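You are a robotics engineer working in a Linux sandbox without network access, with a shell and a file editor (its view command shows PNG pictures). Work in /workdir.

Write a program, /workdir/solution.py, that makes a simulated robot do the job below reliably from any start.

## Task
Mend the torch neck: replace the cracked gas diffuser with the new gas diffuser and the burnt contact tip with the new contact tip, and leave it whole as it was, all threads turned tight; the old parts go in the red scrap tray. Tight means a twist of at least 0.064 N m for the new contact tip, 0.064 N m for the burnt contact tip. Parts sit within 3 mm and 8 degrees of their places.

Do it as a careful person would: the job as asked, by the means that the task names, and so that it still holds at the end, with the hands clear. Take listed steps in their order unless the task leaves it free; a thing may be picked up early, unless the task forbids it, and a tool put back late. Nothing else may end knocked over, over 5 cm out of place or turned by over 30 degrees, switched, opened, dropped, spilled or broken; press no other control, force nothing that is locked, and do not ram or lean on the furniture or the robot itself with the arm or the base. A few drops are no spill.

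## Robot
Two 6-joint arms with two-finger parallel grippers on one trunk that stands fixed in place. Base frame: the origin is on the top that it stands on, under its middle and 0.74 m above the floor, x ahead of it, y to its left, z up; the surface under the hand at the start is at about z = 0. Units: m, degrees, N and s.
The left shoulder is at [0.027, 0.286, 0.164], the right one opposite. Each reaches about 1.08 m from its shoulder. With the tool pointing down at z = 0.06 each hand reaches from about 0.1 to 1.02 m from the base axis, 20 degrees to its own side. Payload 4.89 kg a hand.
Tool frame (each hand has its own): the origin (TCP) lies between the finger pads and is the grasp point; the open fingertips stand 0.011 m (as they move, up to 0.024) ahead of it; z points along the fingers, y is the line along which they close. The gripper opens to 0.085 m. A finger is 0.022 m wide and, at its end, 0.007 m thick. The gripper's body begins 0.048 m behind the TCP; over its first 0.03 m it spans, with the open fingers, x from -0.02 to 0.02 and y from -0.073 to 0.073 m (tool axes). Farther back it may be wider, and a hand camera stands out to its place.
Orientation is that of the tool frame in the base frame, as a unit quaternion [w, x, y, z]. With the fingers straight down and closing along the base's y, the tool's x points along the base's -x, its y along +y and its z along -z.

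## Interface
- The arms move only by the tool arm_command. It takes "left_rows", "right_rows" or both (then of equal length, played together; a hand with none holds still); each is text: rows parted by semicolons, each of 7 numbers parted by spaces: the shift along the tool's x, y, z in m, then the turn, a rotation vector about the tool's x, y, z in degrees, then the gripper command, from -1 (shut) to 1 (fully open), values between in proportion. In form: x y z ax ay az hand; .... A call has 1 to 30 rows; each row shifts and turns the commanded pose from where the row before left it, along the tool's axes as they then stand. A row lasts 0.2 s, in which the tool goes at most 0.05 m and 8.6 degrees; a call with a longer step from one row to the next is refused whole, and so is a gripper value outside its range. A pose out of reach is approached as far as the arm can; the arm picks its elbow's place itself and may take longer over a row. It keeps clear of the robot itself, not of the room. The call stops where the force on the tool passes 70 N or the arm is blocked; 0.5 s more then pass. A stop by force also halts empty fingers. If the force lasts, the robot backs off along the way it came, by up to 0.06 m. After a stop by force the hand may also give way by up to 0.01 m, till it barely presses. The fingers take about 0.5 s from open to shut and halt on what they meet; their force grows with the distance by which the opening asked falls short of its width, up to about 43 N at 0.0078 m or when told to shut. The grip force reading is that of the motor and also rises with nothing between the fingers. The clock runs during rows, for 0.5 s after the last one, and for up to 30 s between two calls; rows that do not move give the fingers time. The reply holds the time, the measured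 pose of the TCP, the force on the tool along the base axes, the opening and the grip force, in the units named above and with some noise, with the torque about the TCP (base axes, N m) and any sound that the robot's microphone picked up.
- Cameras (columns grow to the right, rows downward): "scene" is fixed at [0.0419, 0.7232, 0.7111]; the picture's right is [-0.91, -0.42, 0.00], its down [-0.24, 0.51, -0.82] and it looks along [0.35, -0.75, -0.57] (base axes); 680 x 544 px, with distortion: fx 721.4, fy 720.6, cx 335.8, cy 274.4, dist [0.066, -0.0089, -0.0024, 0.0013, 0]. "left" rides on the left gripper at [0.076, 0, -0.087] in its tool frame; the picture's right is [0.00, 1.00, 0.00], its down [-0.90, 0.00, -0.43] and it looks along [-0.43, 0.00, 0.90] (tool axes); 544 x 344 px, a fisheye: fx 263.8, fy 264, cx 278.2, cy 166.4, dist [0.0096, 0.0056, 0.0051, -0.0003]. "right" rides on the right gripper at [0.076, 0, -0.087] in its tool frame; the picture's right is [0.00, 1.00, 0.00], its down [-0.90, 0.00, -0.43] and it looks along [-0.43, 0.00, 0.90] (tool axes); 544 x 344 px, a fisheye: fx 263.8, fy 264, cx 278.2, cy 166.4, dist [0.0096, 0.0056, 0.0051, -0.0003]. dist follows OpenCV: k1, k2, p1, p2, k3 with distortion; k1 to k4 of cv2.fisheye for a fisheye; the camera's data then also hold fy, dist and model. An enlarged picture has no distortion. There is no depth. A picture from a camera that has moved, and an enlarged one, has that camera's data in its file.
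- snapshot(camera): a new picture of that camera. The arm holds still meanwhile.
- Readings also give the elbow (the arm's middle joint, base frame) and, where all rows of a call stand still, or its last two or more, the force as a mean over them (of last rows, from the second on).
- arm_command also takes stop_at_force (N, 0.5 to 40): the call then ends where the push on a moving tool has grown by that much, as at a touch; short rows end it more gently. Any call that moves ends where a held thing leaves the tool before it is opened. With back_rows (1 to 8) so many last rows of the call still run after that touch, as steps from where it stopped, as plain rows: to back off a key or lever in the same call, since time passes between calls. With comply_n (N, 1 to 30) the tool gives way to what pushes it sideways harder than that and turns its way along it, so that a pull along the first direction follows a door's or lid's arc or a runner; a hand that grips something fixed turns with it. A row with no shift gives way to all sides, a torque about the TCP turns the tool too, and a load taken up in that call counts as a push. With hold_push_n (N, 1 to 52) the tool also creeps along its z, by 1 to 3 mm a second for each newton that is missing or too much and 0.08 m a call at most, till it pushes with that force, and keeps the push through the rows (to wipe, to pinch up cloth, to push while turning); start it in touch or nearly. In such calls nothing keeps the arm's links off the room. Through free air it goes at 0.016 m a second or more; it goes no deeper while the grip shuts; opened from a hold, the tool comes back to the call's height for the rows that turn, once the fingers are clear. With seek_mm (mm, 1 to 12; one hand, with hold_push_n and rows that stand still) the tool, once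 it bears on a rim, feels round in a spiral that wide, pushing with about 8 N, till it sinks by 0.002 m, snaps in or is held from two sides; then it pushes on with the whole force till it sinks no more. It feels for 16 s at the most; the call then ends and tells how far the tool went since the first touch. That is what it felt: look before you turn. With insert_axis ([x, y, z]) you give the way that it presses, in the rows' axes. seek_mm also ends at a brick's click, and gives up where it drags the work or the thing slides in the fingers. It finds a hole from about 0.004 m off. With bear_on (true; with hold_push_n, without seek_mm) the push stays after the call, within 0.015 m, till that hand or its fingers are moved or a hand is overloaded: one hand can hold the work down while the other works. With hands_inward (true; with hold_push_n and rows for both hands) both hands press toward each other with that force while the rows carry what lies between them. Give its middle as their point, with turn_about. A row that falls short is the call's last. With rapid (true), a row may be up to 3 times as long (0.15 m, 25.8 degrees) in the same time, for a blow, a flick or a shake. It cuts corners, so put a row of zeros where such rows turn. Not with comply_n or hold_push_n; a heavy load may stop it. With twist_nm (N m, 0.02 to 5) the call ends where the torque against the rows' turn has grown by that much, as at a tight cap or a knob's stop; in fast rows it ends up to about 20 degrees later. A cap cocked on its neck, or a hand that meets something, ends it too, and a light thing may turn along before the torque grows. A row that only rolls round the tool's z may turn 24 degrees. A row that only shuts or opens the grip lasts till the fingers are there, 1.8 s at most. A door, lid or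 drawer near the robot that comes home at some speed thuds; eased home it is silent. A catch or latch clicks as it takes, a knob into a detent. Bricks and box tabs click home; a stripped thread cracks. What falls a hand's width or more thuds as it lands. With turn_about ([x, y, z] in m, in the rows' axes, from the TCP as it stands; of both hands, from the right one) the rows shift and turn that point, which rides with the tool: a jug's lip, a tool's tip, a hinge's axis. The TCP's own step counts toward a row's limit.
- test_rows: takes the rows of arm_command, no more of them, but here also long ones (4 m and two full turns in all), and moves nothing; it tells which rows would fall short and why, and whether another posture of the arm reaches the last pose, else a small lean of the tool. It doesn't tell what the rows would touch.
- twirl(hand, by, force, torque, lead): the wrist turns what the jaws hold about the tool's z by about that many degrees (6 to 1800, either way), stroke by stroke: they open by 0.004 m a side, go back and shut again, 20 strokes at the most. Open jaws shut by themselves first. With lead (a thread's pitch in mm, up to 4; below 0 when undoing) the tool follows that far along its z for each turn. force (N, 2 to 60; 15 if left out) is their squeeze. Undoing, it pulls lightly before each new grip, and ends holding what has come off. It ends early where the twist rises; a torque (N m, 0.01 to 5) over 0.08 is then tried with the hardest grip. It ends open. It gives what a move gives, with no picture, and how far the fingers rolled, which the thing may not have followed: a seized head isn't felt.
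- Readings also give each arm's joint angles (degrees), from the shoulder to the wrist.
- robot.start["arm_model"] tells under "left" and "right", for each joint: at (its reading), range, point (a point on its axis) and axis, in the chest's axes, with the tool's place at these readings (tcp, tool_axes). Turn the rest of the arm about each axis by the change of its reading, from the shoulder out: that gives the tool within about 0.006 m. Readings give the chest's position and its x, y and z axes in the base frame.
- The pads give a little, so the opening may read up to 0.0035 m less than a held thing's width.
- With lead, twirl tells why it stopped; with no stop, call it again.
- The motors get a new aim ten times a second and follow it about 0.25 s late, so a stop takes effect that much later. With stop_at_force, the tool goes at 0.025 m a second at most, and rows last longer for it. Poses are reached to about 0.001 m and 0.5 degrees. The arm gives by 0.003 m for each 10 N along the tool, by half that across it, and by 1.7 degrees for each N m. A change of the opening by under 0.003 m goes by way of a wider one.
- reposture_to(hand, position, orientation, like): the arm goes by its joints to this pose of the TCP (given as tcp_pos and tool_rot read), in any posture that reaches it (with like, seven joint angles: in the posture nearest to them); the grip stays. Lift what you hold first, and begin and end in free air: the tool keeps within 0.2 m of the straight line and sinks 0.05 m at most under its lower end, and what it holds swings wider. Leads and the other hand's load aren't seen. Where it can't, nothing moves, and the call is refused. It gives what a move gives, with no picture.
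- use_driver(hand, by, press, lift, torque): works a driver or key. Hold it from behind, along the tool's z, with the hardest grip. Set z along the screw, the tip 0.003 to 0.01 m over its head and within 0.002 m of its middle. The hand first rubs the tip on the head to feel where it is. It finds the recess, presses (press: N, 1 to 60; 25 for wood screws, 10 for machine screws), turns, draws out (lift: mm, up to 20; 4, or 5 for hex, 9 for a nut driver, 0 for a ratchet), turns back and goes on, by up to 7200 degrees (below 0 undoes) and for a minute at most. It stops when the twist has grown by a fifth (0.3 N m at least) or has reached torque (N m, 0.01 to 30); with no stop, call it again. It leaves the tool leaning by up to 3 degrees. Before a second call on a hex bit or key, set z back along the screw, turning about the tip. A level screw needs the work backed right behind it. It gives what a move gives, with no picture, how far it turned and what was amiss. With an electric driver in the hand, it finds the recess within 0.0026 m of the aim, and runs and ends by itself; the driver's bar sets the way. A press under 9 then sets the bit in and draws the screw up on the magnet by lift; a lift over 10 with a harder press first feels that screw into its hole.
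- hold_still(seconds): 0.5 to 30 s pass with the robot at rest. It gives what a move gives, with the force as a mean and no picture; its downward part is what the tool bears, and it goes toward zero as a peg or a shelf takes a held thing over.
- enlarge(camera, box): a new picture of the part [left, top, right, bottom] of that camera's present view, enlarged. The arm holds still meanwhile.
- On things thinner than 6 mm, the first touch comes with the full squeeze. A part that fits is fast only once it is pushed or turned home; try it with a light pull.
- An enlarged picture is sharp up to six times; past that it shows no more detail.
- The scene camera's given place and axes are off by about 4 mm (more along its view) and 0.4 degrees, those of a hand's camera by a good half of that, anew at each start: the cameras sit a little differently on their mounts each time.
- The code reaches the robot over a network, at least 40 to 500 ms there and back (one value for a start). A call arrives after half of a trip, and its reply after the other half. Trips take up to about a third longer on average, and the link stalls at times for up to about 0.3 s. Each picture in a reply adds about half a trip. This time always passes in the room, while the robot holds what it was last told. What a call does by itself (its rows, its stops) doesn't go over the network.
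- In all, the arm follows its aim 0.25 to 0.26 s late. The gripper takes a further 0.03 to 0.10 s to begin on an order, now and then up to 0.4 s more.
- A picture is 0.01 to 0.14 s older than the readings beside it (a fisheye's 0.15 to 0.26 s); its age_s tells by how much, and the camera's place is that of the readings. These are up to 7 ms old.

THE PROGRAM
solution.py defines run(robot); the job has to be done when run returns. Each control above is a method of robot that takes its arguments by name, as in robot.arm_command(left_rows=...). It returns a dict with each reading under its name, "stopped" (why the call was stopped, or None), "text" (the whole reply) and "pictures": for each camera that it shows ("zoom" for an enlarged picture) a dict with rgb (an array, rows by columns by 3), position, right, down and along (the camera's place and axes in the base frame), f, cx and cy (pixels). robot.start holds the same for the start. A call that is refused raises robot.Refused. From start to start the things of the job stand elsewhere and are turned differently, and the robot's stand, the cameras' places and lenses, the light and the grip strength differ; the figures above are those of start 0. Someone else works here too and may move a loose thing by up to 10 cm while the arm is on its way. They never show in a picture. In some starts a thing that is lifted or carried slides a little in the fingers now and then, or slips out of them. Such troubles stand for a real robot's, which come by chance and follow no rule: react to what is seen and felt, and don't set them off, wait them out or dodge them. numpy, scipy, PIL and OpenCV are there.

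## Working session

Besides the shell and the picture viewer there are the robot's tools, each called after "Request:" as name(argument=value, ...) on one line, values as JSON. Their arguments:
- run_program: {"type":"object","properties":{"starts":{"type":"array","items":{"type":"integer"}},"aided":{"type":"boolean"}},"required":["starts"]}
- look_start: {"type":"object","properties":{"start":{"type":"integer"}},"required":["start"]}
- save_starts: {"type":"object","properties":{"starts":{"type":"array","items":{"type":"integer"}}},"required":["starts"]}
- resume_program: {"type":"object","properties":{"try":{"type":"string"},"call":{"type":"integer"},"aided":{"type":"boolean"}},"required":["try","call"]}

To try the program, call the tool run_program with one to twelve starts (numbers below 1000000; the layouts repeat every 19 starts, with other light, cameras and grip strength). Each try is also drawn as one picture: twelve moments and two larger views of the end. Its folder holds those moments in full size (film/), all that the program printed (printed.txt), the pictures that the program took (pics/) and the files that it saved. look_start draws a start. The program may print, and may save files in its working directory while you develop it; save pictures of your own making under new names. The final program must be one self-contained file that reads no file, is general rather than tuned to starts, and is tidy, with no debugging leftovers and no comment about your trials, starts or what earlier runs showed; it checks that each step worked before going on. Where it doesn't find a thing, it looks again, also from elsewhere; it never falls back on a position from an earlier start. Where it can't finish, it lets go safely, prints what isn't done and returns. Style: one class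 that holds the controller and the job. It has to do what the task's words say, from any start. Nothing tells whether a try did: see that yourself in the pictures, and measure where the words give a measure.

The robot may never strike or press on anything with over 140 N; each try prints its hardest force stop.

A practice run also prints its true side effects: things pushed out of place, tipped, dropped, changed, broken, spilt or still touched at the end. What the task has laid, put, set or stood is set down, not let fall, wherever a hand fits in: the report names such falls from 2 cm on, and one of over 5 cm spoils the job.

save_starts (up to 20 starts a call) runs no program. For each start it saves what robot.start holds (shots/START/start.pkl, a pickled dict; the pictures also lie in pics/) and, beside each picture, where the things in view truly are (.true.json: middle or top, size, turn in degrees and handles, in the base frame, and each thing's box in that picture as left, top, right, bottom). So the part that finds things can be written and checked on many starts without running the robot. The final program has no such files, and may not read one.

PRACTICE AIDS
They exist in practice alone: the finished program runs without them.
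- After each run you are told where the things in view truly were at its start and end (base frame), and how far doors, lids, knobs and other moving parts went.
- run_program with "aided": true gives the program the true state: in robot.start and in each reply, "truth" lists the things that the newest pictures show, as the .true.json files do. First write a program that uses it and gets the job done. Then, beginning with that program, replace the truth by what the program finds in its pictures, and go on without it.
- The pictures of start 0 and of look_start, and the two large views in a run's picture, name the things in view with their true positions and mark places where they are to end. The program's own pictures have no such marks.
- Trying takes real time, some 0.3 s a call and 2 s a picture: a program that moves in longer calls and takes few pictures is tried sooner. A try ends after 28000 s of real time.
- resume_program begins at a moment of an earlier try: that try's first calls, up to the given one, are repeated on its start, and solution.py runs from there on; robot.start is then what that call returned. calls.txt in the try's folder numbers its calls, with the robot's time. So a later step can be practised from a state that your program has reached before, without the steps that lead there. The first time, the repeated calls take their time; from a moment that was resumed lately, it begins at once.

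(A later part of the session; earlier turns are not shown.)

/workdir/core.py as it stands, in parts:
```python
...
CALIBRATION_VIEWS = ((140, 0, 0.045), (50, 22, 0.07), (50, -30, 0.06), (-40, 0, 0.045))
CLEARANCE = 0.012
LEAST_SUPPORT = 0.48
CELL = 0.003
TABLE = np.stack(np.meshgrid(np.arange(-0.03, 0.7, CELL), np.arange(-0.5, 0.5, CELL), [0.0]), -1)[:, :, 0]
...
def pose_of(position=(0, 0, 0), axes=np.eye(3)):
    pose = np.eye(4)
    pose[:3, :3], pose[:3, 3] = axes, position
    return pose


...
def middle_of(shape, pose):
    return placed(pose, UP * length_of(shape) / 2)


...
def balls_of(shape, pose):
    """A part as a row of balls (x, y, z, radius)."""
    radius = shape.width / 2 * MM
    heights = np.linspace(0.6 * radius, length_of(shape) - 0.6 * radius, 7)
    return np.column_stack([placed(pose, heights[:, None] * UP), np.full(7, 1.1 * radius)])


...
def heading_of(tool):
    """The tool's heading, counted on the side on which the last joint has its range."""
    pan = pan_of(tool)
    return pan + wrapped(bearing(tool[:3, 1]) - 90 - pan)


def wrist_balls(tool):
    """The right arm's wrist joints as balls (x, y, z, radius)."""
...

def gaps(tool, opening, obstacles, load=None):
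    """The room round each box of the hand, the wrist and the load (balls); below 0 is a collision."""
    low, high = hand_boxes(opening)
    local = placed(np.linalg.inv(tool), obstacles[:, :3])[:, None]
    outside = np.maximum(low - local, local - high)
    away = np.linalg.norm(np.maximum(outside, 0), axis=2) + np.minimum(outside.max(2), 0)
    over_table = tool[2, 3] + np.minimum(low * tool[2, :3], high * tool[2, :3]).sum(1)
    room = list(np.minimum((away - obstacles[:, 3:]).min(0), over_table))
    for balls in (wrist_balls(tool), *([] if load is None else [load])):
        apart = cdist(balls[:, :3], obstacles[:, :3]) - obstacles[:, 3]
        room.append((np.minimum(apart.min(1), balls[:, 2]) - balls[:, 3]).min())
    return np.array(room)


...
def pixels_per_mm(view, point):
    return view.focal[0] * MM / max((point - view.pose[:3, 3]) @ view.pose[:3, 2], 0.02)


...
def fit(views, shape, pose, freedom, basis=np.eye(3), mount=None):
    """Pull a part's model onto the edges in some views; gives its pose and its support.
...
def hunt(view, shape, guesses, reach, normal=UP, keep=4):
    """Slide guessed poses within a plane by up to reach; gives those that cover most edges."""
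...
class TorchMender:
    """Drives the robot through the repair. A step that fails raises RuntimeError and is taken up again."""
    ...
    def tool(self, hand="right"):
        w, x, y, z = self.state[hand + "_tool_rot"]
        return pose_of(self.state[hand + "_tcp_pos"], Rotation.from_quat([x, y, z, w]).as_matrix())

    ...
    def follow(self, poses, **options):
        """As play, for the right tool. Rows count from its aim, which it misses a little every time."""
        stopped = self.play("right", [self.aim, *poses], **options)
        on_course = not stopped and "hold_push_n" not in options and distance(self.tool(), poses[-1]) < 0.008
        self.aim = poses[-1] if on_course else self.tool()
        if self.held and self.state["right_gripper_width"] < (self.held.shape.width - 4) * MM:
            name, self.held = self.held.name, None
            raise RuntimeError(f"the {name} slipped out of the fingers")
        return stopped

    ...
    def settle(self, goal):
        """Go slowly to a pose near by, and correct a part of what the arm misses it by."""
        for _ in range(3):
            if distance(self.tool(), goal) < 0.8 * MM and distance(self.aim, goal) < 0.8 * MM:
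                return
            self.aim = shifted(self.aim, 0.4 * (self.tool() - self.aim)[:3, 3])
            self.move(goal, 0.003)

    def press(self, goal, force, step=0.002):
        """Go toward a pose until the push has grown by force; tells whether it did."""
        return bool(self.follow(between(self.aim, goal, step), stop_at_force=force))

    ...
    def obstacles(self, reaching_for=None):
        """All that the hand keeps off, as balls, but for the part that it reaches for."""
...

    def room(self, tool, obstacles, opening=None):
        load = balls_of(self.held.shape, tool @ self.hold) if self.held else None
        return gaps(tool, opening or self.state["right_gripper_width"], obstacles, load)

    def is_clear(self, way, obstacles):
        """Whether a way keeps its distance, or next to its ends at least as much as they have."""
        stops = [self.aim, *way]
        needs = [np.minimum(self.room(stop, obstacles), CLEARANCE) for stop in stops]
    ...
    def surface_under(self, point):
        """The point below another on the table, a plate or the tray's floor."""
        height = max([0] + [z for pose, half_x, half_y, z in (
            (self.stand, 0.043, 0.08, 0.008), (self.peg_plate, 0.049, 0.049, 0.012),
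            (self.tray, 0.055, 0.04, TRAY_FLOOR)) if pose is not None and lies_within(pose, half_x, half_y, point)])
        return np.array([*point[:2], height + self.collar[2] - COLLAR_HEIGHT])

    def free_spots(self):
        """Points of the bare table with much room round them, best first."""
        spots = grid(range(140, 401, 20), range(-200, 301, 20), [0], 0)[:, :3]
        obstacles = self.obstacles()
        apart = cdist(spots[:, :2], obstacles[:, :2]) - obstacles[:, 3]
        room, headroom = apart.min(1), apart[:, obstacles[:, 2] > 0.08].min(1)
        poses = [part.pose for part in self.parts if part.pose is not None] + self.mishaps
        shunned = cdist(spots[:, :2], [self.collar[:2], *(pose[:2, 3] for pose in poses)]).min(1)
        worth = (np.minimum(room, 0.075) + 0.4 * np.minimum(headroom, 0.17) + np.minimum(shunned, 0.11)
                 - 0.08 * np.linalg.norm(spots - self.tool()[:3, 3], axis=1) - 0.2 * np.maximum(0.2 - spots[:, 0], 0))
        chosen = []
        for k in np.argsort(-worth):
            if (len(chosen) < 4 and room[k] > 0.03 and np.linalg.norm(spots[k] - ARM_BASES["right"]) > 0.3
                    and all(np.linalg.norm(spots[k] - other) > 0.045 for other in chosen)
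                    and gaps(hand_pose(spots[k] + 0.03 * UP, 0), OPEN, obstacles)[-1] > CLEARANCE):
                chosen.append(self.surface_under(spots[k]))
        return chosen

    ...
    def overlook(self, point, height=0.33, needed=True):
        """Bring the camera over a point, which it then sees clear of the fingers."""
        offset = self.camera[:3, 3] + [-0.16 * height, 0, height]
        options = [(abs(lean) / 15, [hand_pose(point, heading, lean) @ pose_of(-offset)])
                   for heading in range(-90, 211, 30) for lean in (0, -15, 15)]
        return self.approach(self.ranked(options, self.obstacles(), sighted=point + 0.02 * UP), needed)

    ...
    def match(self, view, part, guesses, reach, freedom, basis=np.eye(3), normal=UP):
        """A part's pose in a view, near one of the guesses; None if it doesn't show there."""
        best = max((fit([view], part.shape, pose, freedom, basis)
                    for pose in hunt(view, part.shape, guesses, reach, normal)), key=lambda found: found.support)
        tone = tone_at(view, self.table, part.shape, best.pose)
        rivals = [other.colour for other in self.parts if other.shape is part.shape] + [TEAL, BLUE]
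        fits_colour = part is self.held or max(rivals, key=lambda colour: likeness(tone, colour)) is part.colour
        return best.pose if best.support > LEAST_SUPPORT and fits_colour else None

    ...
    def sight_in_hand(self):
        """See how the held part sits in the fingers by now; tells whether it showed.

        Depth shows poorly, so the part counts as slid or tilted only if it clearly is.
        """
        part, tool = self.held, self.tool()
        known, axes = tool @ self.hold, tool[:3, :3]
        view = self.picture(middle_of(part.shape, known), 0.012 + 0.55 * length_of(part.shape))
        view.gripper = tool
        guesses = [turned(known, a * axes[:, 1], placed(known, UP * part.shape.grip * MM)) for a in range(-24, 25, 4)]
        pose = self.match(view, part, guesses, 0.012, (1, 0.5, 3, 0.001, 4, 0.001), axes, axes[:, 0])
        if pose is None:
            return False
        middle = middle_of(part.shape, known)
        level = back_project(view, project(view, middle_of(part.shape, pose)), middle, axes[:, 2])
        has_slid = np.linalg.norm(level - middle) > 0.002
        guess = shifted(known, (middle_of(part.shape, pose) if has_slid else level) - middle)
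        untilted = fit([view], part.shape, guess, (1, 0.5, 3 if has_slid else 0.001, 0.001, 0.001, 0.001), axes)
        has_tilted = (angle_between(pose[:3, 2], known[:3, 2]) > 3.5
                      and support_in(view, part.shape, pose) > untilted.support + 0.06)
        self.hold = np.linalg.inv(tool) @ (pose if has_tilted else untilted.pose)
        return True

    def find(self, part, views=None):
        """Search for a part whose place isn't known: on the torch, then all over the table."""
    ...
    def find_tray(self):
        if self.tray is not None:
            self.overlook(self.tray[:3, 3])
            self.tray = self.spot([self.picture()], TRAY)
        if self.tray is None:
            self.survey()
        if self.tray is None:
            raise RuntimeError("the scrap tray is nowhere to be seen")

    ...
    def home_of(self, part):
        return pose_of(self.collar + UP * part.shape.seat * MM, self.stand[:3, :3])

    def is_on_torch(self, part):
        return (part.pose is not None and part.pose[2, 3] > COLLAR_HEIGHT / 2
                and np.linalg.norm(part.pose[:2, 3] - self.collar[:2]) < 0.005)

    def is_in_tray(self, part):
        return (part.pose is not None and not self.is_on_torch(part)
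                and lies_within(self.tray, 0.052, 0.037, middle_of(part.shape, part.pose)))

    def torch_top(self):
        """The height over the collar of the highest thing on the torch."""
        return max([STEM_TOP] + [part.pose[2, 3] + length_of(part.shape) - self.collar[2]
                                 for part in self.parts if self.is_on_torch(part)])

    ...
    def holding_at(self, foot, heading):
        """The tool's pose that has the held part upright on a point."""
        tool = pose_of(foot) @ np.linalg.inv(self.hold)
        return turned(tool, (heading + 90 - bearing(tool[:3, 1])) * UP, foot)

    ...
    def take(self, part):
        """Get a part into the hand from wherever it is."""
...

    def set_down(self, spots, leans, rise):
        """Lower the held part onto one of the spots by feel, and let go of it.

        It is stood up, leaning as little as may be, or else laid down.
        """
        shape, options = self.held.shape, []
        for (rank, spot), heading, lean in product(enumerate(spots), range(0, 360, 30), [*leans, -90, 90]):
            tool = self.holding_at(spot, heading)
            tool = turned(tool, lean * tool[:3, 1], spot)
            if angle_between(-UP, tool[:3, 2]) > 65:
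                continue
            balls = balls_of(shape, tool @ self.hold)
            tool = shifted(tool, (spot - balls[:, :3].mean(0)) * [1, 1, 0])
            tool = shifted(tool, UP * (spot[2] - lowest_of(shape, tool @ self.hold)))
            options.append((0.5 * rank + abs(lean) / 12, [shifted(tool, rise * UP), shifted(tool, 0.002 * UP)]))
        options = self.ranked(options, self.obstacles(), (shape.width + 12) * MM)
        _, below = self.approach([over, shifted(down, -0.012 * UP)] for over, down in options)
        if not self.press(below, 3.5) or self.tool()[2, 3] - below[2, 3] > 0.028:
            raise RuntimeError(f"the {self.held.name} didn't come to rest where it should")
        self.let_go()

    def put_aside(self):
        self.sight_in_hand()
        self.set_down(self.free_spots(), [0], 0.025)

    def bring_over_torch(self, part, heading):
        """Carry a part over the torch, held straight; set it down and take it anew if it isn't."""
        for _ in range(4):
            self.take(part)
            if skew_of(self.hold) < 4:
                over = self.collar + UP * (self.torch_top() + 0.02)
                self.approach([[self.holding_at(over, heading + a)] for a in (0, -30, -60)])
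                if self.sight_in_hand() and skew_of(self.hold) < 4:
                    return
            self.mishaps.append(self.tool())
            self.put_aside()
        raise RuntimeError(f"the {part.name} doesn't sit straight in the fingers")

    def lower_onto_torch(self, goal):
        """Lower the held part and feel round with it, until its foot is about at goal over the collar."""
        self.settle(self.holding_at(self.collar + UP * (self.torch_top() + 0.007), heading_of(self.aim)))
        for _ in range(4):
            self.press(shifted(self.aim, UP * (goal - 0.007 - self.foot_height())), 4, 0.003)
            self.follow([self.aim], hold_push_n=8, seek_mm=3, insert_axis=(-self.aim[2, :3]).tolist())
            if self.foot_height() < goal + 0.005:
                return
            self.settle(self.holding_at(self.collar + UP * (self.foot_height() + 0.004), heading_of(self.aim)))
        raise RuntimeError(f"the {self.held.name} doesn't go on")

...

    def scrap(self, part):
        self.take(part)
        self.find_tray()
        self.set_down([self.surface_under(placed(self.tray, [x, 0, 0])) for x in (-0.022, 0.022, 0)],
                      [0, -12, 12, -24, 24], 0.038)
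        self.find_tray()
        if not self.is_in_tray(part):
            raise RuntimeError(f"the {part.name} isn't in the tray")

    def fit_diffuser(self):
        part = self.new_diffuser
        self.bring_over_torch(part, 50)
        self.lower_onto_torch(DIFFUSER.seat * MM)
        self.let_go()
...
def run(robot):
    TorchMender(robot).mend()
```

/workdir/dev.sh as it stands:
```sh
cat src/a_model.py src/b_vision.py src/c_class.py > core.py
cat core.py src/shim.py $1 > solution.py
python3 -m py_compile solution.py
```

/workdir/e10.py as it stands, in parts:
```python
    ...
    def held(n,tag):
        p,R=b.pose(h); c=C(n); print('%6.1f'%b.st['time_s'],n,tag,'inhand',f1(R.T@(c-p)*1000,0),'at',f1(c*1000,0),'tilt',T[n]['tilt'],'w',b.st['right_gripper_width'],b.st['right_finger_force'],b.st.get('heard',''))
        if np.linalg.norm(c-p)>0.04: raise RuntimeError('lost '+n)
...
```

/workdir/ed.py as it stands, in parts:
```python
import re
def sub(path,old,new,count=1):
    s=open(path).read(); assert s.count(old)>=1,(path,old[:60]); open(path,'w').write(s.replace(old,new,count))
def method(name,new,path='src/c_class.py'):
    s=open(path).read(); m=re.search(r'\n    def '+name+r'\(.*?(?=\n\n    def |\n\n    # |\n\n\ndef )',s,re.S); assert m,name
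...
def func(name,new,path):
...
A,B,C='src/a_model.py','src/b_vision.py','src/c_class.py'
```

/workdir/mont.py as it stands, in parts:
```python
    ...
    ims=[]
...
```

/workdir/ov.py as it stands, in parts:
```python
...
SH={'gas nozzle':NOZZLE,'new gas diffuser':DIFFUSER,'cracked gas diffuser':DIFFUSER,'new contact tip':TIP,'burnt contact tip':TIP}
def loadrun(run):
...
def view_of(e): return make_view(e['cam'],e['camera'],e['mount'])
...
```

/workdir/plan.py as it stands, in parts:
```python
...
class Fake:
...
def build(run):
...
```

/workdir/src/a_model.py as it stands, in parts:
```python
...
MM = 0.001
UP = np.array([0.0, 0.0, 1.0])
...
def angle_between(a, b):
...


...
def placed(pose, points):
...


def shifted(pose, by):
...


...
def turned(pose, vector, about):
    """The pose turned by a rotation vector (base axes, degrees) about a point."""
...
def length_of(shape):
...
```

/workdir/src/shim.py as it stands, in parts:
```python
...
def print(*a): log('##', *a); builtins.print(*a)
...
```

View /workdir/pics/a.png

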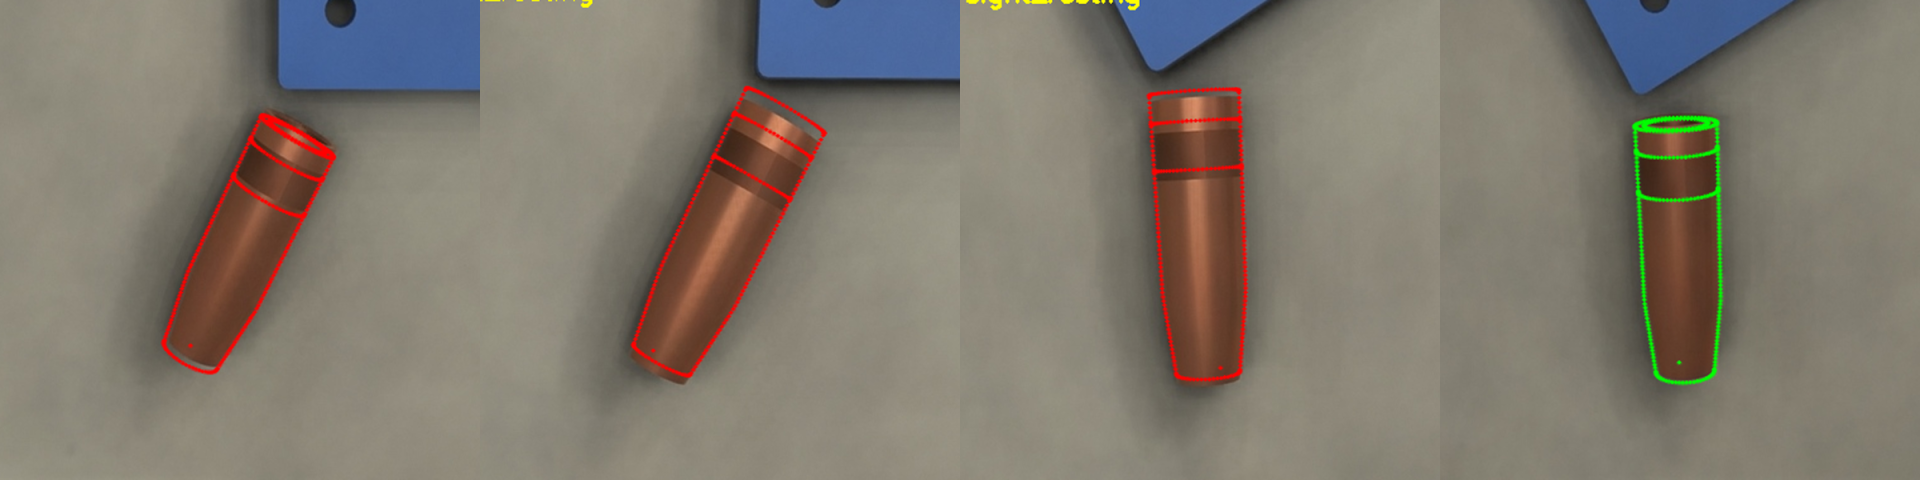

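```bash
cd /workdir; cat ev1.py; cat plan.py | head -40; nproc; free -g | head -2
```

```text
import glob,sys,pickle
from ov import *
from multiprocessing import Pool
COL={'gas nozzle':COPPER,'new gas diffuser':WHITE,'cracked gas diffuser':SCORCHED,'new contact tip':COPPER,'burnt contact tip':BURNT}
def sups(v,sh,pose):
    out=[]
    _,px,n=drawn_edges(v,sh,pose,0.7); ppm=pixels_per_mm(v,middle_of(sh,pose))
    for w,m,s in ((0.3,2,0.5),(0.5,2.5,0.6),(0.6,3,0.6),(0.8,3,0.6)):
        reach=max(w*ppm,m); o,wt=nearest_edges(v,px,n,reach); out.append(np.mean(wt*np.exp(-(o/(reach*s))**2/2)))
    return out
def one(run):
    rng=np.random.default_rng(0); R=[]
    try: L=loadrun(run)
    except Exception: return R
    for i,e in enumerate(L):
        if not e['fits']: continue
        v=view_of(e)
        for name,pose,sup,ok,guesses,a,k in e['fits']:
            t=e['T'].get(name); sh=SH[name]; kind=e['tag'].split('/')[-2]
            if kind=='sight_in_hand': v.gripper=e['tool']
            good=t is not None and 'centre' in t and np.linalg.norm((middle_of(sh,pose)-t['centre'])[:2])<0.005
            R.append((run,i,name,kind,good,sups(v,sh,pose),tone_at(v,e['table'],sh,pose),pose))
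            if kind=='sight_resting' and 'find' in e['tag']:
                for nm in ('new gas diffuser','new contact tip','gas nozzle'):
                  for _ in range(2):
                    p=middle_of(sh,pose)*[1,1,0]+np.r_[rng.uniform(-.04,.04,2),0]; s2=SH[nm]
                    b=max((fit([v],s2,q,(3,3,0.1,.001,.001,8)) for q in hunt(v,s2,resting_poses(s2,p),0.02)),key=lambda f:f.support)
                    m=middle_of(s2,b.pose)
                    near=any('centre' in t and SH.get(n) is s2 and np.linalg.norm((m-t['centre'])[:2])<0.005 for n,t in e['T'].items())
                    if not near: R.append((run,i,nm,'fake',False,sups(v,s2,b.pose),tone_at(v,e['table'],s2,b.pose),b.pose))
    return R
if __name__=='__main__':
    runs=sorted(glob.glob('runs/02[3-9]_*')+glob.glob('runs/03*'))
    R=sum(Pool(8).map(one,runs),[]); pickle.dump(R,open('ev1.pkl','wb'))
    np.set_printoptions(precision=2,suppress=True,linewidth=200)
    for name in SH:
        for kind in sorted({r[3] for r in R if r[2]==name}):
            for good in (True,False):
                S=np.array([r[5] for r in R if r[2]==name and r[3]==kind and r[4]==good]); T=np.array([r[6] for r in R if r[2]==name and r[3]==kind and r[4]==good])
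                if len(S): print(name,kind,good,len(S),'min',S.min(0),'max',S.max(0),'tone',T.min(0),T.max(0))
import re,pickle,sys
from ov import *
np.set_printoptions(precision=1,suppress=True,linewidth=200)
class Fake:
    class Refused(Exception): pass
    def __init__(s,lay): s.start=pickle.load(open(f'shots/{lay}/start.pkl','rb'))
    def test_rows(s,**k): return {'text':'every row is in reach'}
def build(run):
    lay=int(run.split('start')[1])%19; m=TorchMender(Fake(lay)); txt=open(run+'/out.txt').read()
    sc=re.findall(r'SCAN \(.*?\) \[(\S+) (\S+)\] (\S+) ',txt)[:7]; sc=sc[4:7]+sc[3:4] if len(sc)>6 and "NEWSCAN" in txt else sc[:4]
    P=[pose_of([float(x)/1e3,float(y)/1e3,0],turn(float(a)*UP)) for x,y,a in sc]
    m.tray,m.peg_plate,m.leaflet,m.stand=P
    m.collar=np.array(re.search(r'CALIB \[(.*?)\]',txt)[1].split(),float)/1e3
    if np.linalg.norm(placed(m.stand,NECK_ON_STAND)-m.collar)>0.03: m.stand=m.stand@pose_of(axes=turn(180*UP))
    m.stand=shifted(m.stand,m.collar-placed(m.stand,NECK_ON_STAND))
    for e in loadrun(run):
        for f in e['fits']:
            for p in (m.new_tip,m.new_diffuser):
                if f[0]==p.name and f[3] and p.pose is None: p.pose=f[1]
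    return m
if __name__=='__main__':
    m=build(sys.argv[1]); p=m.new_diffuser; ob=m.obstacles(p)
    print(p.pose)
    for h in bearing(p.pose[:3,2])+np.array([0,-12,12,180]):
        for l in (0,-10,10,-20,20):
            g=grasp_on(p.shape,p.pose,h,l); s=standoff_of(p.shape,p.pose,g)
            print(round(wrapped(h)),l,m.room(g,ob,0.033)*1e3,m.room(s,ob,0.033)*1e3)
2
               total        used        free      shared  buff/cache   available
Mem:               3           0           3           0           0           3
```

```bash
cd /workdir; cat > ev4.py <<'E'
import glob,sys
from ov import *
import core
from multiprocessing import Pool
def one(run):
    R=[]
    try: L=loadrun(run)
    except Exception: return R
    for i,e in enumerate(L):
        if not e['fits'] or e['tag'].split('/')[-2]!='sight_resting' or 'find' not in e['tag']: continue
        v=view_of(e)
        for name,pose,sup,ok,guesses,a,k in e['fits'][:1]:
            t=e['T'].get(name); sh=SH[name]
            if t is None or 'centre' not in t: continue
            off=np.linalg.norm((middle_of(sh,guesses[0])-t['centre'])[:2])
            near=off<a[0]
            if not near and (i%4 or 'start215' in run and i>40): continue
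            if near and t['tilt']<45 and sup>0.6: continue
            H=hunt(v,sh,guesses,a[0])
            r0=max((fit([v],sh,p,a[1]) for p in H),key=lambda f:f.support)
            H2=[hunt(v,sh,[p],0.005,keep=1)[0] for p in H]
            r1=max((fit([v],sh,p,a[1]) for p in H2),key=lambda f:f.support)
            err=lambda r:np.linalg.norm((middle_of(sh,r.pose)-t['centre'])[:2])*1e3
            R.append('%s %3d %-20s near %d tilt %3d ppm %.1f  old %.2f %5.1f  new %.2f %5.1f'%(run[5:],i,name,near,t['tilt'],pixels_per_mm(v,middle_of(sh,pose)),r0.support,err(r0),r1.support,err(r1)))
    return R
if __name__=='__main__':
    runs=sorted(glob.glob('runs/02[5-9]_*'))
    for R in Pool(2).imap(one,runs):
        for r in R: print(r)
E
time python3 ev4.py
```

```text
025_start200  10 new gas diffuser     near 1 tilt  90 ppm 4.7  old 0.66   1.0  new 0.68   0.9
025_start208  24 new gas diffuser     near 0 tilt   0 ppm 4.7  old 0.45 209.0  new 0.45 209.0
026_start191  20 gas nozzle           near 0 tilt  90 ppm 2.6  old 0.38 651.1  new 0.38 651.1
026_start191  32 gas nozzle           near 0 tilt  90 ppm 2.6  old 0.40 614.2  new 0.40 614.1
026_start191  40 gas nozzle           near 0 tilt  90 ppm 2.5  old 0.20 972.4  new 0.20 975.8
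026_start199  26 new contact tip      near 1 tilt   0 ppm 4.8  old 0.53   0.6  new 0.53   0.6
026_start200  10 new gas diffuser     near 1 tilt  90 ppm 4.7  old 0.65   0.9  new 0.65   0.9
026_start200  20 cracked gas diffuser near 1 tilt  90 ppm 4.7  old 0.52   1.1  new 0.52   1.1
026_start200  39 new contact tip      near 1 tilt  90 ppm 4.6  old 0.56   0.3  new 0.56   0.3
026_start201  31 new gas diffuser     near 1 tilt  90 ppm 4.5  old 0.71   0.4  new 0.71   0.4
026_start201  44 new gas diffuser     near 1 tilt  90 ppm 4.6  old 0.61   0.6  new 0.61   0.6
026_start207  20 cracked gas diffuser near 1 tilt  90 ppm 4.6  old 0.52   1.0  new 0.52   1.0
027_start215  20 gas nozzle           near 0 tilt  90 ppm 2.7  old 0.19 699.0  new 0.19 699.0
027_start215  28 gas nozzle           near 0 tilt  90 ppm 2.5  old 0.33 815.7  new 0.33 815.7
027_start222  33 gas nozzle           near 1 tilt  90 ppm 2.5  old 0.36   3.5  new 0.60   1.3
027_start222  34 gas nozzle           near 1 tilt  90 ppm 2.7  old 0.38   2.6  new 0.59   1.7
027_start222  36 gas nozzle           near 0 tilt  90 ppm 2.5  old 0.38 514.9  new 0.40 522.8
027_start222  42 gas nozzle           near 1 tilt  90 ppm 2.5  old 0.31   3.6  new 0.57   1.1
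027_start222  43 gas nozzle           near 1 tilt  90 ppm 2.7  old 0.33   2.4  new 0.53   1.3
027_start222  44 gas nozzle           near 0 tilt  90 ppm 2.5  old 0.39 522.8  new 0.39 522.9
027_start222  51 gas nozzle           near 1 tilt  90 ppm 2.5  old 0.35   3.7  new 0.60   1.1
027_start222  52 gas nozzle           near 1 tilt  90 ppm 2.7  old 0.38   1.8  new 0.60   1.4
027_start222  62 gas nozzle           near 1 tilt  90 ppm 2.5  old 0.31   4.4  new 0.59   1.1
027_start222  63 gas nozzle           near 1 tilt  90 ppm 2.7  old 0.37   2.7  new 0.60   1.8
027_start222  64 gas nozzle           near 0 tilt  90 ppm 2.6  old 0.44 104.8  new 0.44 104.8
027_start222  71 gas nozzle           near 1 tilt  90 ppm 2.5  old 0.53   1.7  new 0.58   1.0
real	1m6.067s
user	1m24.054s
sys	0m4.364s
```

```bash
cd /workdir; cp -r src src_027; cat > p6.py <<'E'
from ed import *
sub(C,'''        best = max((fit([view], part.shape, pose, freedom, basis)
                    for pose in hunt(view, part.shape, guesses, reach, normal)), key=lambda found: found.support)
''','''        rough = hunt(view, part.shape, guesses, reach, normal)
        closer = [hunt(view, part.shape, [pose], 0.004, normal)[0] for pose in rough]
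        best = max((fit([view], part.shape, pose, freedom, basis) for pose in closer), key=lambda found: found.support)
''')
sub(C,'''        guesses = [turned(known, a * axes[:, 1], placed(known, UP * part.shape.grip * MM)) for a in range(-24, 25, 4)]
        pose = self.match(view, part, guesses, 0.012, (1, 0.5, 3, 0.001, 4, 0.001), axes, axes[:, 0])
''','''        guesses = [turned(shifted(known, slide * axes[:, 2]), tilt * axes[:, 1], placed(tool, UP * part.shape.ahead * MM))
                   for slide in np.arange(-0.01, 0.55 * length_of(part.shape), 0.01) for tilt in range(-24, 25, 4)]
        pose = self.match(view, part, guesses, 0.007, (1, 0.5, 3, 0.001, 4, 0.001), axes, axes[:, 0])
''')
E
python3 p6.py; sh dev.sh
cat > ev5.py <<'E'
import glob,sys,re,time
from ov import *
from plan import Fake
from multiprocessing import Pool
def one(run):
    R=[]
    try: L=loadrun(run)
    except Exception: return R
    m=TorchMender(Fake(0))
    for i,e in enumerate(L):
        if not e['fits'] or e['tag'].split('/')[-2]!='sight_in_hand': continue
        name,pose,sup,ok,guesses,a,k=e['fits'][0]; t=e['T'].get(name)
        known=guesses[6] if len(guesses)==13 else guesses[19]
        m.held=[p for p in m.parts if p.name==name][0]; m.table=e['table']; m.tool=lambda:e['tool']; m.picture=lambda *a:view_of(e)
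        m.hold=np.linalg.inv(e['tool'])@known; t0=time.time()
        got=m.sight_in_hand(); p=e['tool']@m.hold; sh=m.held.shape
        if t is None or 'centre' not in t: continue
        loc=lambda q:e['tool'][:3,:3].T@(middle_of(sh,q)-t['centre'])*1e3
        R.append((run[5:],i,name,ok,got,loc(known),loc(p),angle_between(UP,p[:3,2]),t['tilt'],time.time()-t0))
    return R
if __name__=='__main__':
    np.set_printoptions(precision=1,suppress=True)
    R=sum(Pool(2).map(one,sorted(glob.glob(sys.argv[1]))),[])
    for r in R:
        tl=min(r[7],180-r[7]); tt=min(r[8],180-r[8])
        if not r[4] or np.abs(r[5]).max()>3 or np.abs(r[6]).max()>2.5 or abs(tl-tt)>3: print(*r[:7],'%.0f'%r[7],r[8])
    for n in SH:
        E=np.array([r[6] for r in R if r[2]==n and r[4]])
        if len(E): print(n,len(E),E.mean(0),E.std(0),'%.1fs'%np.mean([r[9] for r in R if r[2]==n]))
E
time python3 ev5.py 'runs/02[5-7]_*'
```

```text
025_start200 20 new gas diffuser True True [ 1.5 -0.5  0.2] [ 3.6 -0.  -4.3] 86 90
025_start200 23 new gas diffuser True True [ 1.5 -0.1  0.3] [ 3.7  0.1 -4.3] 86 90
025_start200 26 new gas diffuser True True [2.  0.4 0.8] [ 0.9  0.6 -0.5] 85 90
025_start200 29 new gas diffuser True True [1.7 0.1 0.1] [ 4.1  0.5 -3.7] 86 90
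025_start200 32 new gas diffuser True True [ 1.1  0.2 -0.9] [ 3.7  0.7 -5. ] 86 90
025_start200 35 new gas diffuser True True [ 1.3  0.3 -0. ] [ 1.   0.2 -0.7] 85 90
026_start201 33 new gas diffuser True True [-0.6 -0.  -1.5] [ 1.1  0.1 -2.3] 94 90
026_start207 36 new contact tip True True [-0.7 -0.2 -5.7] [ 0.7 -0.6 -0.8] 0 1
027_start209 11 gas nozzle True True [-1.   0.2 -0.8] [-2.7 -0.  -0.8] 0 0
027_start209 17 new gas diffuser True True [ 0.9  0.4 -6.7] [-0.3 -0.7 -2.3] 0 0
027_start209 26 gas nozzle True True [ 1.4 -0.  -3.4] [-0.5 -0.9 -1.6] 6 6
027_start212 17 new gas diffuser True True [-2.2 -0.5 -5.1] [ 0.9  0.  -0.5] 0 0
027_start212 20 new contact tip True True [-3.4  0.2 -1.3] [-1.9  0.7 -0.2] 0 0
027_start212 23 gas nozzle True True [-0.4  0.3 -4.6] [ 0.4  0.  -1.5] 0 0
027_start215 11 gas nozzle True True [ -0.1  -0.1 -12.1] [-0.4  0.4 -0.6] 0 0
027_start218 17 new gas diffuser True True [ 1.5 -0.6 -6.1] [ 0.7 -0.6 -0.4] 6 6
027_start221 17 new gas diffuser True True [-1.9  0.1 -6.3] [ 0.7  0.5 -1.3] 0 0
027_start221 23 gas nozzle False True [ 1.   0.4 -6.1] [ 2.7  0.6 -3.4] 0 0
027_start221 24 gas nozzle True True [ 1.1  0.1 -5.9] [ 2.7  0.6 -3.5] 0 0
027_start222 11 gas nozzle True True [ -0.2   0.3 -11.7] [-0.1  1.5 -0.9] 0 1
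027_start222 24 gas nozzle False True [ -8.6  -0.4 -31.1] [-1.  -0.9 -1.1] 11 10
027_start222 25 gas nozzle False True [ -8.7  -0.4 -31.1] [-1.1 -0.8 -1.1] 10 10
027_start226 23 new contact tip True True [ 1.4  0.5 -6.5] [-0.6  1.1 -0.9] 0 0
gas nozzle 61 [-0.6 -0.  -0.8] [1.  0.6 0.8] 1.6s
new gas diffuser 44 [ 0.1 -0.  -1. ] [1.4 0.6 1.3] 0.5s
new contact tip 53 [-1.   0.  -0.3] [0.8 0.5 0.5] 0.9s
real	1m39.662s
user	2m48.167s
sys	0m5.999s
```

```bash
cd /workdir; cat > p7.py <<'E'
from ed import *
sub(A,'''def gaps(tool, opening, obstacles, load=None):
    """The room round each box of the hand, the wrist and the load (balls); below 0 is a collision."""''','''def gaps(tool, opening, obstacles, *loads):
    """The room round each box of the hand, the wrist and the loads (balls); below 0 is a collision."""''')
sub(A,"for balls in (wrist_balls(tool), *([] if load is None else [load])):","for balls in (wrist_balls(tool), *loads):")
sub(A,"CLEARANCE = 0.012\n","CLEARANCE = 0.012\nSLIDE_ALLOWANCE = 0.025\n")
method('room','''
    def room(self, tool, obstacles, opening=None):
        """The gaps of the hand and of its load, which may have slid down in the fingers."""
        loads = [balls_of(self.held.shape, shifted(tool @ self.hold, -slide * UP))
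                 for slide in (0, SLIDE_ALLOWANCE) if self.held]
        return gaps(tool, opening or self.state["right_gripper_width"], obstacles, *loads)
''')
sub(C,'''self.state["right_gripper_width"] < (self.held.shape.width - 4) * MM:''','''self.state["right_gripper_width"] < 0.005:''')
sub(C,'''    def set_down(self, spots, leans, rise):''','''    def set_down(self, spots, leans):''')
sub(C,'''        shape, options = self.held.shape, []
        for (rank, spot)''','''        self.sight_in_hand()
        shape, options = self.held.shape, []
        for (rank, spot)''')
sub(C,"[shifted(tool, rise * UP), shifted(tool, 0.002 * UP)]","[shifted(tool, 0.04 * UP), shifted(tool, 0.002 * UP)]")
sub(C,'''        self.sight_in_hand()
        self.set_down(self.free_spots(), [0], 0.025)''','''        self.set_down(self.free_spots(), [0])''')
sub(C,"over = self.collar + UP * (self.torch_top() + 0.02)","over = self.collar + UP * (self.torch_top() + CLEARANCE + SLIDE_ALLOWANCE)")
sub(C,'''        self.settle(self.holding_at(self.collar + UP * (self.torch_top() + 0.007), heading_of(self.aim)))
        for _ in range(4):''','''        above = self.holding_at(self.collar + UP * (self.torch_top() + 0.007), heading_of(self.aim))
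        if self.press(above, 5, 0.004):
            raise RuntimeError(f"the {self.held.name} met the torch too soon")
        self.settle(above)
        for _ in range(4):''')
method('scrap','''
    def scrap(self, part):
        if self.held is not part and part.pose is None:
            self.find(part)
        if not self.is_in_tray(part):
            self.take(part)
            self.find_tray()
            self.set_down([self.surface_under(placed(self.tray, [x, 0, 0])) for x in (-0.022, 0.022, 0)],
                          [0, -12, 12, -24, 24])
            self.find_tray()
        if not self.is_in_tray(part):
            raise RuntimeError(f"the {part.name} isn't in the tray")
''')
sub(C,'''        return (part.pose is not None and not self.is_on_torch(part)
                and lies_within''','''        return (part.pose is not None and self.tray is not None and not self.is_on_torch(part)
                and lies_within''')
sub(C,"self.overlook(self.tray[:3, 3])","self.overlook(self.tray[:3, 3], 0.25)")
E
python3 p7.py; sh dev.sh
cat > ev6.py <<'E'
import glob
from plan import *
seen={}
for run in sorted(glob.glob('runs/02[5-7]_*')):
    seen.setdefault(int(run.split('start')[1])%19,run)
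import core
for lay,run in sorted(seen.items()):
    m=build(run); m.old_tip.pose=m.home_of(m.old_tip)
    m.tool=lambda:pose_of(m.collar+0.14*UP)
    ob=m.obstacles(); out=[]
    for s in m.free_spots()[:2]:
        apart=np.linalg.norm(ob[:,:2]-s[:2],axis=1)-ob[:,3]
        out.append('%s d%3.0f room %2.0f head %3.0f'%(s[:2]*1e3,np.linalg.norm((s-m.collar)[:2])*1e3,apart.min()*1e3,apart[ob[:,2]>0.08].min()*1e3))
    print(lay,m.collar[:2]*1e3,' | '.join(out))
E
python3 ev6.py; ls runs | tr '\n' ' ' | tail -c 1500
```

```text
0 [275.9  50. ] [400. 300.] d279 room 77 head 170 | [ 320. -200.] d254 room 80 head 160
1 [275.1 -50.4] [280. 260.] d310 room 76 head 172 | [320. 300.] d353 room 116 head 158
2 [224.5  50.5] [ 240. -160.] d211 room 78 head 164 | [ 280. -200.] d257 room 89 head 122
3 [224.4 -50.5] [240. 260.] d311 room 76 head 137 | [180. 260.] d314 room 76 head 100
6 [274.8  -0.7] [400. 280.] d307 room 88 head 186 | [160. 160.] d197 room 74 head 167
7 [275.8  -0.1] [360. 300.] d312 room 74 head 223 | [300. 300.] d301 room 65 head 168
8 [274.9  -0.6] [400. 240.] d271 room 76 head 170 | [380. 300.] d318 room 86 head 209
9 [274.9 100.7] [400. 240.] d187 room 79 head 171 | [400. 300.] d235 room 79 head 175
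10 [225.8  49.8] [ 340. -100.] d188 room 82 head 175 | [ 380. -140.] d245 room 81 head 155
11 [225.3 -49.7] [140. 240.] d302 room 71 head  97 | [280.  40.] d105 room 53 head  89
12 [275.2   1. ] [ 360. -180.] d200 room 79 head 187 | [400. 240.] d270 room 76 head 185
13 [274.3 -50.6] [280. 260.] d311 room 76 head 172 | [340. 260.] d317 room 78 head 183
15 [224.9   1. ] [360. 180.] d224 room 87 head 176 | [360. 240.] d275 room 87 head 197
16 [274.2  -0.2] [160. 160.] d197 room 71 head 167 | [160. 100.] d152 room 84 head 122
17 [275.2 100.7] [180. -60.] d187 room 71 head 117 | [160.  60.] d122 room 75 head  99
18 [274.9  99. ] [ 200. -140.] d250 room 72 head 178 | [160. 200.] d153 room 85 head 140
002_start0 003_start0 004_start0 005_start0 006_start0 007_start0 009_start100 009_start101 009_start102 009_start104 009_start106 009_start107 010_start100 010_start101 010_start102 010_start104 010_start106 010_start107 011_start100 011_start101 011_start102 011_start104 011_start106 011_start107 012_start0 013_start0 014_start101 015_start0 016_start0 017_start0 018_start0 019_start190 020_start191 020_start193 020_start194 020_start196 020_start197 020_start198 020_start199 020_start200 020_start201 020_start204 020_start205 020_start208 021_start190 022_start190 023_start190 023_start191 023_start194 023_start200 024_start192 024_start193 024_start194 024_start195 024_start197 024_start198 024_start200 024_start204 025_start192 025_start196 025_start197 025_start198 025_start199 025_start200 025_start201 025_start202 025_start203 025_start205 025_start206 025_start208 026_start190 026_start191 026_start199 026_start200 026_start201 026_start203 026_start206 026_start207 027_start209 027_start210 027_start212 027_start215 027_start218 027_start221 027_start222 027_start226 
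```

```bash
cd /workdir; python3 - <<'E'
from ed import *
sub(C,"- 0.08 * np.linalg.norm(spots - self.tool()[:3, 3], axis=1)","- 0.25 * np.linalg.norm(spots - self.tool()[:3, 3], axis=1)")
E
sh dev.sh; python3 ev6.py
```

```text
0 [275.9  50. ] [160. 180.] d174 room 76 head 160 | [400. 240.] d227 room 76 head 154
1 [275.1 -50.4] [180.  40.] d131 room 75 head 111 | [ 160. -120.] d135 room 75 head 122
2 [224.5  50.5] [ 240. -160.] d211 room 78 head 164 | [ 280. -200.] d257 room 89 head 122
3 [224.4 -50.5] [240. 260.] d311 room 76 head 137 | [180. 260.] d314 room 76 head 100
6 [274.8  -0.7] [160. 160.] d197 room 74 head 167 | [180. 100.] d138 room 70 head 125
7 [275.8  -0.1] [360. 300.] d312 room 74 head 223 | [ 360. -200.] d217 room 79 head 124
8 [274.9  -0.6] [400. 180.] d220 room 76 head 149 | [380. 100.] d145 room 72 head 132
9 [274.9 100.7] [400. 240.] d187 room 79 head 171 | [400. 300.] d235 room 79 head 175
10 [225.8  49.8] [ 340. -100.] d188 room 82 head 175 | [360. -40.] d161 room 94 head 143
11 [225.3 -49.7] [280.  40.] d105 room 53 head  89 | [ 140. -120.] d111 room 45 head  98
12 [275.2   1. ] [ 360. -180.] d200 room 79 head 187 | [ 300. -200.] d203 room 71 head 190
13 [274.3 -50.6] [180.  40.] d131 room 74 head 111 | [ 160. -120.] d134 room 74 head 121
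15 [224.9   1. ] [360. 180.] d224 room 87 head 176 | [340. -60.] d130 room 75 head 117
16 [274.2  -0.2] [160. 160.] d197 room 71 head 167 | [160. 100.] d152 room 84 head 122
17 [275.2 100.7] [160.  60.] d122 room 75 head  99 | [180. -60.] d187 room 71 head 117
18 [274.9  99. ] [ 200. -140.] d250 room 72 head 178 | [160. 200.] d153 room 85 head 140
```

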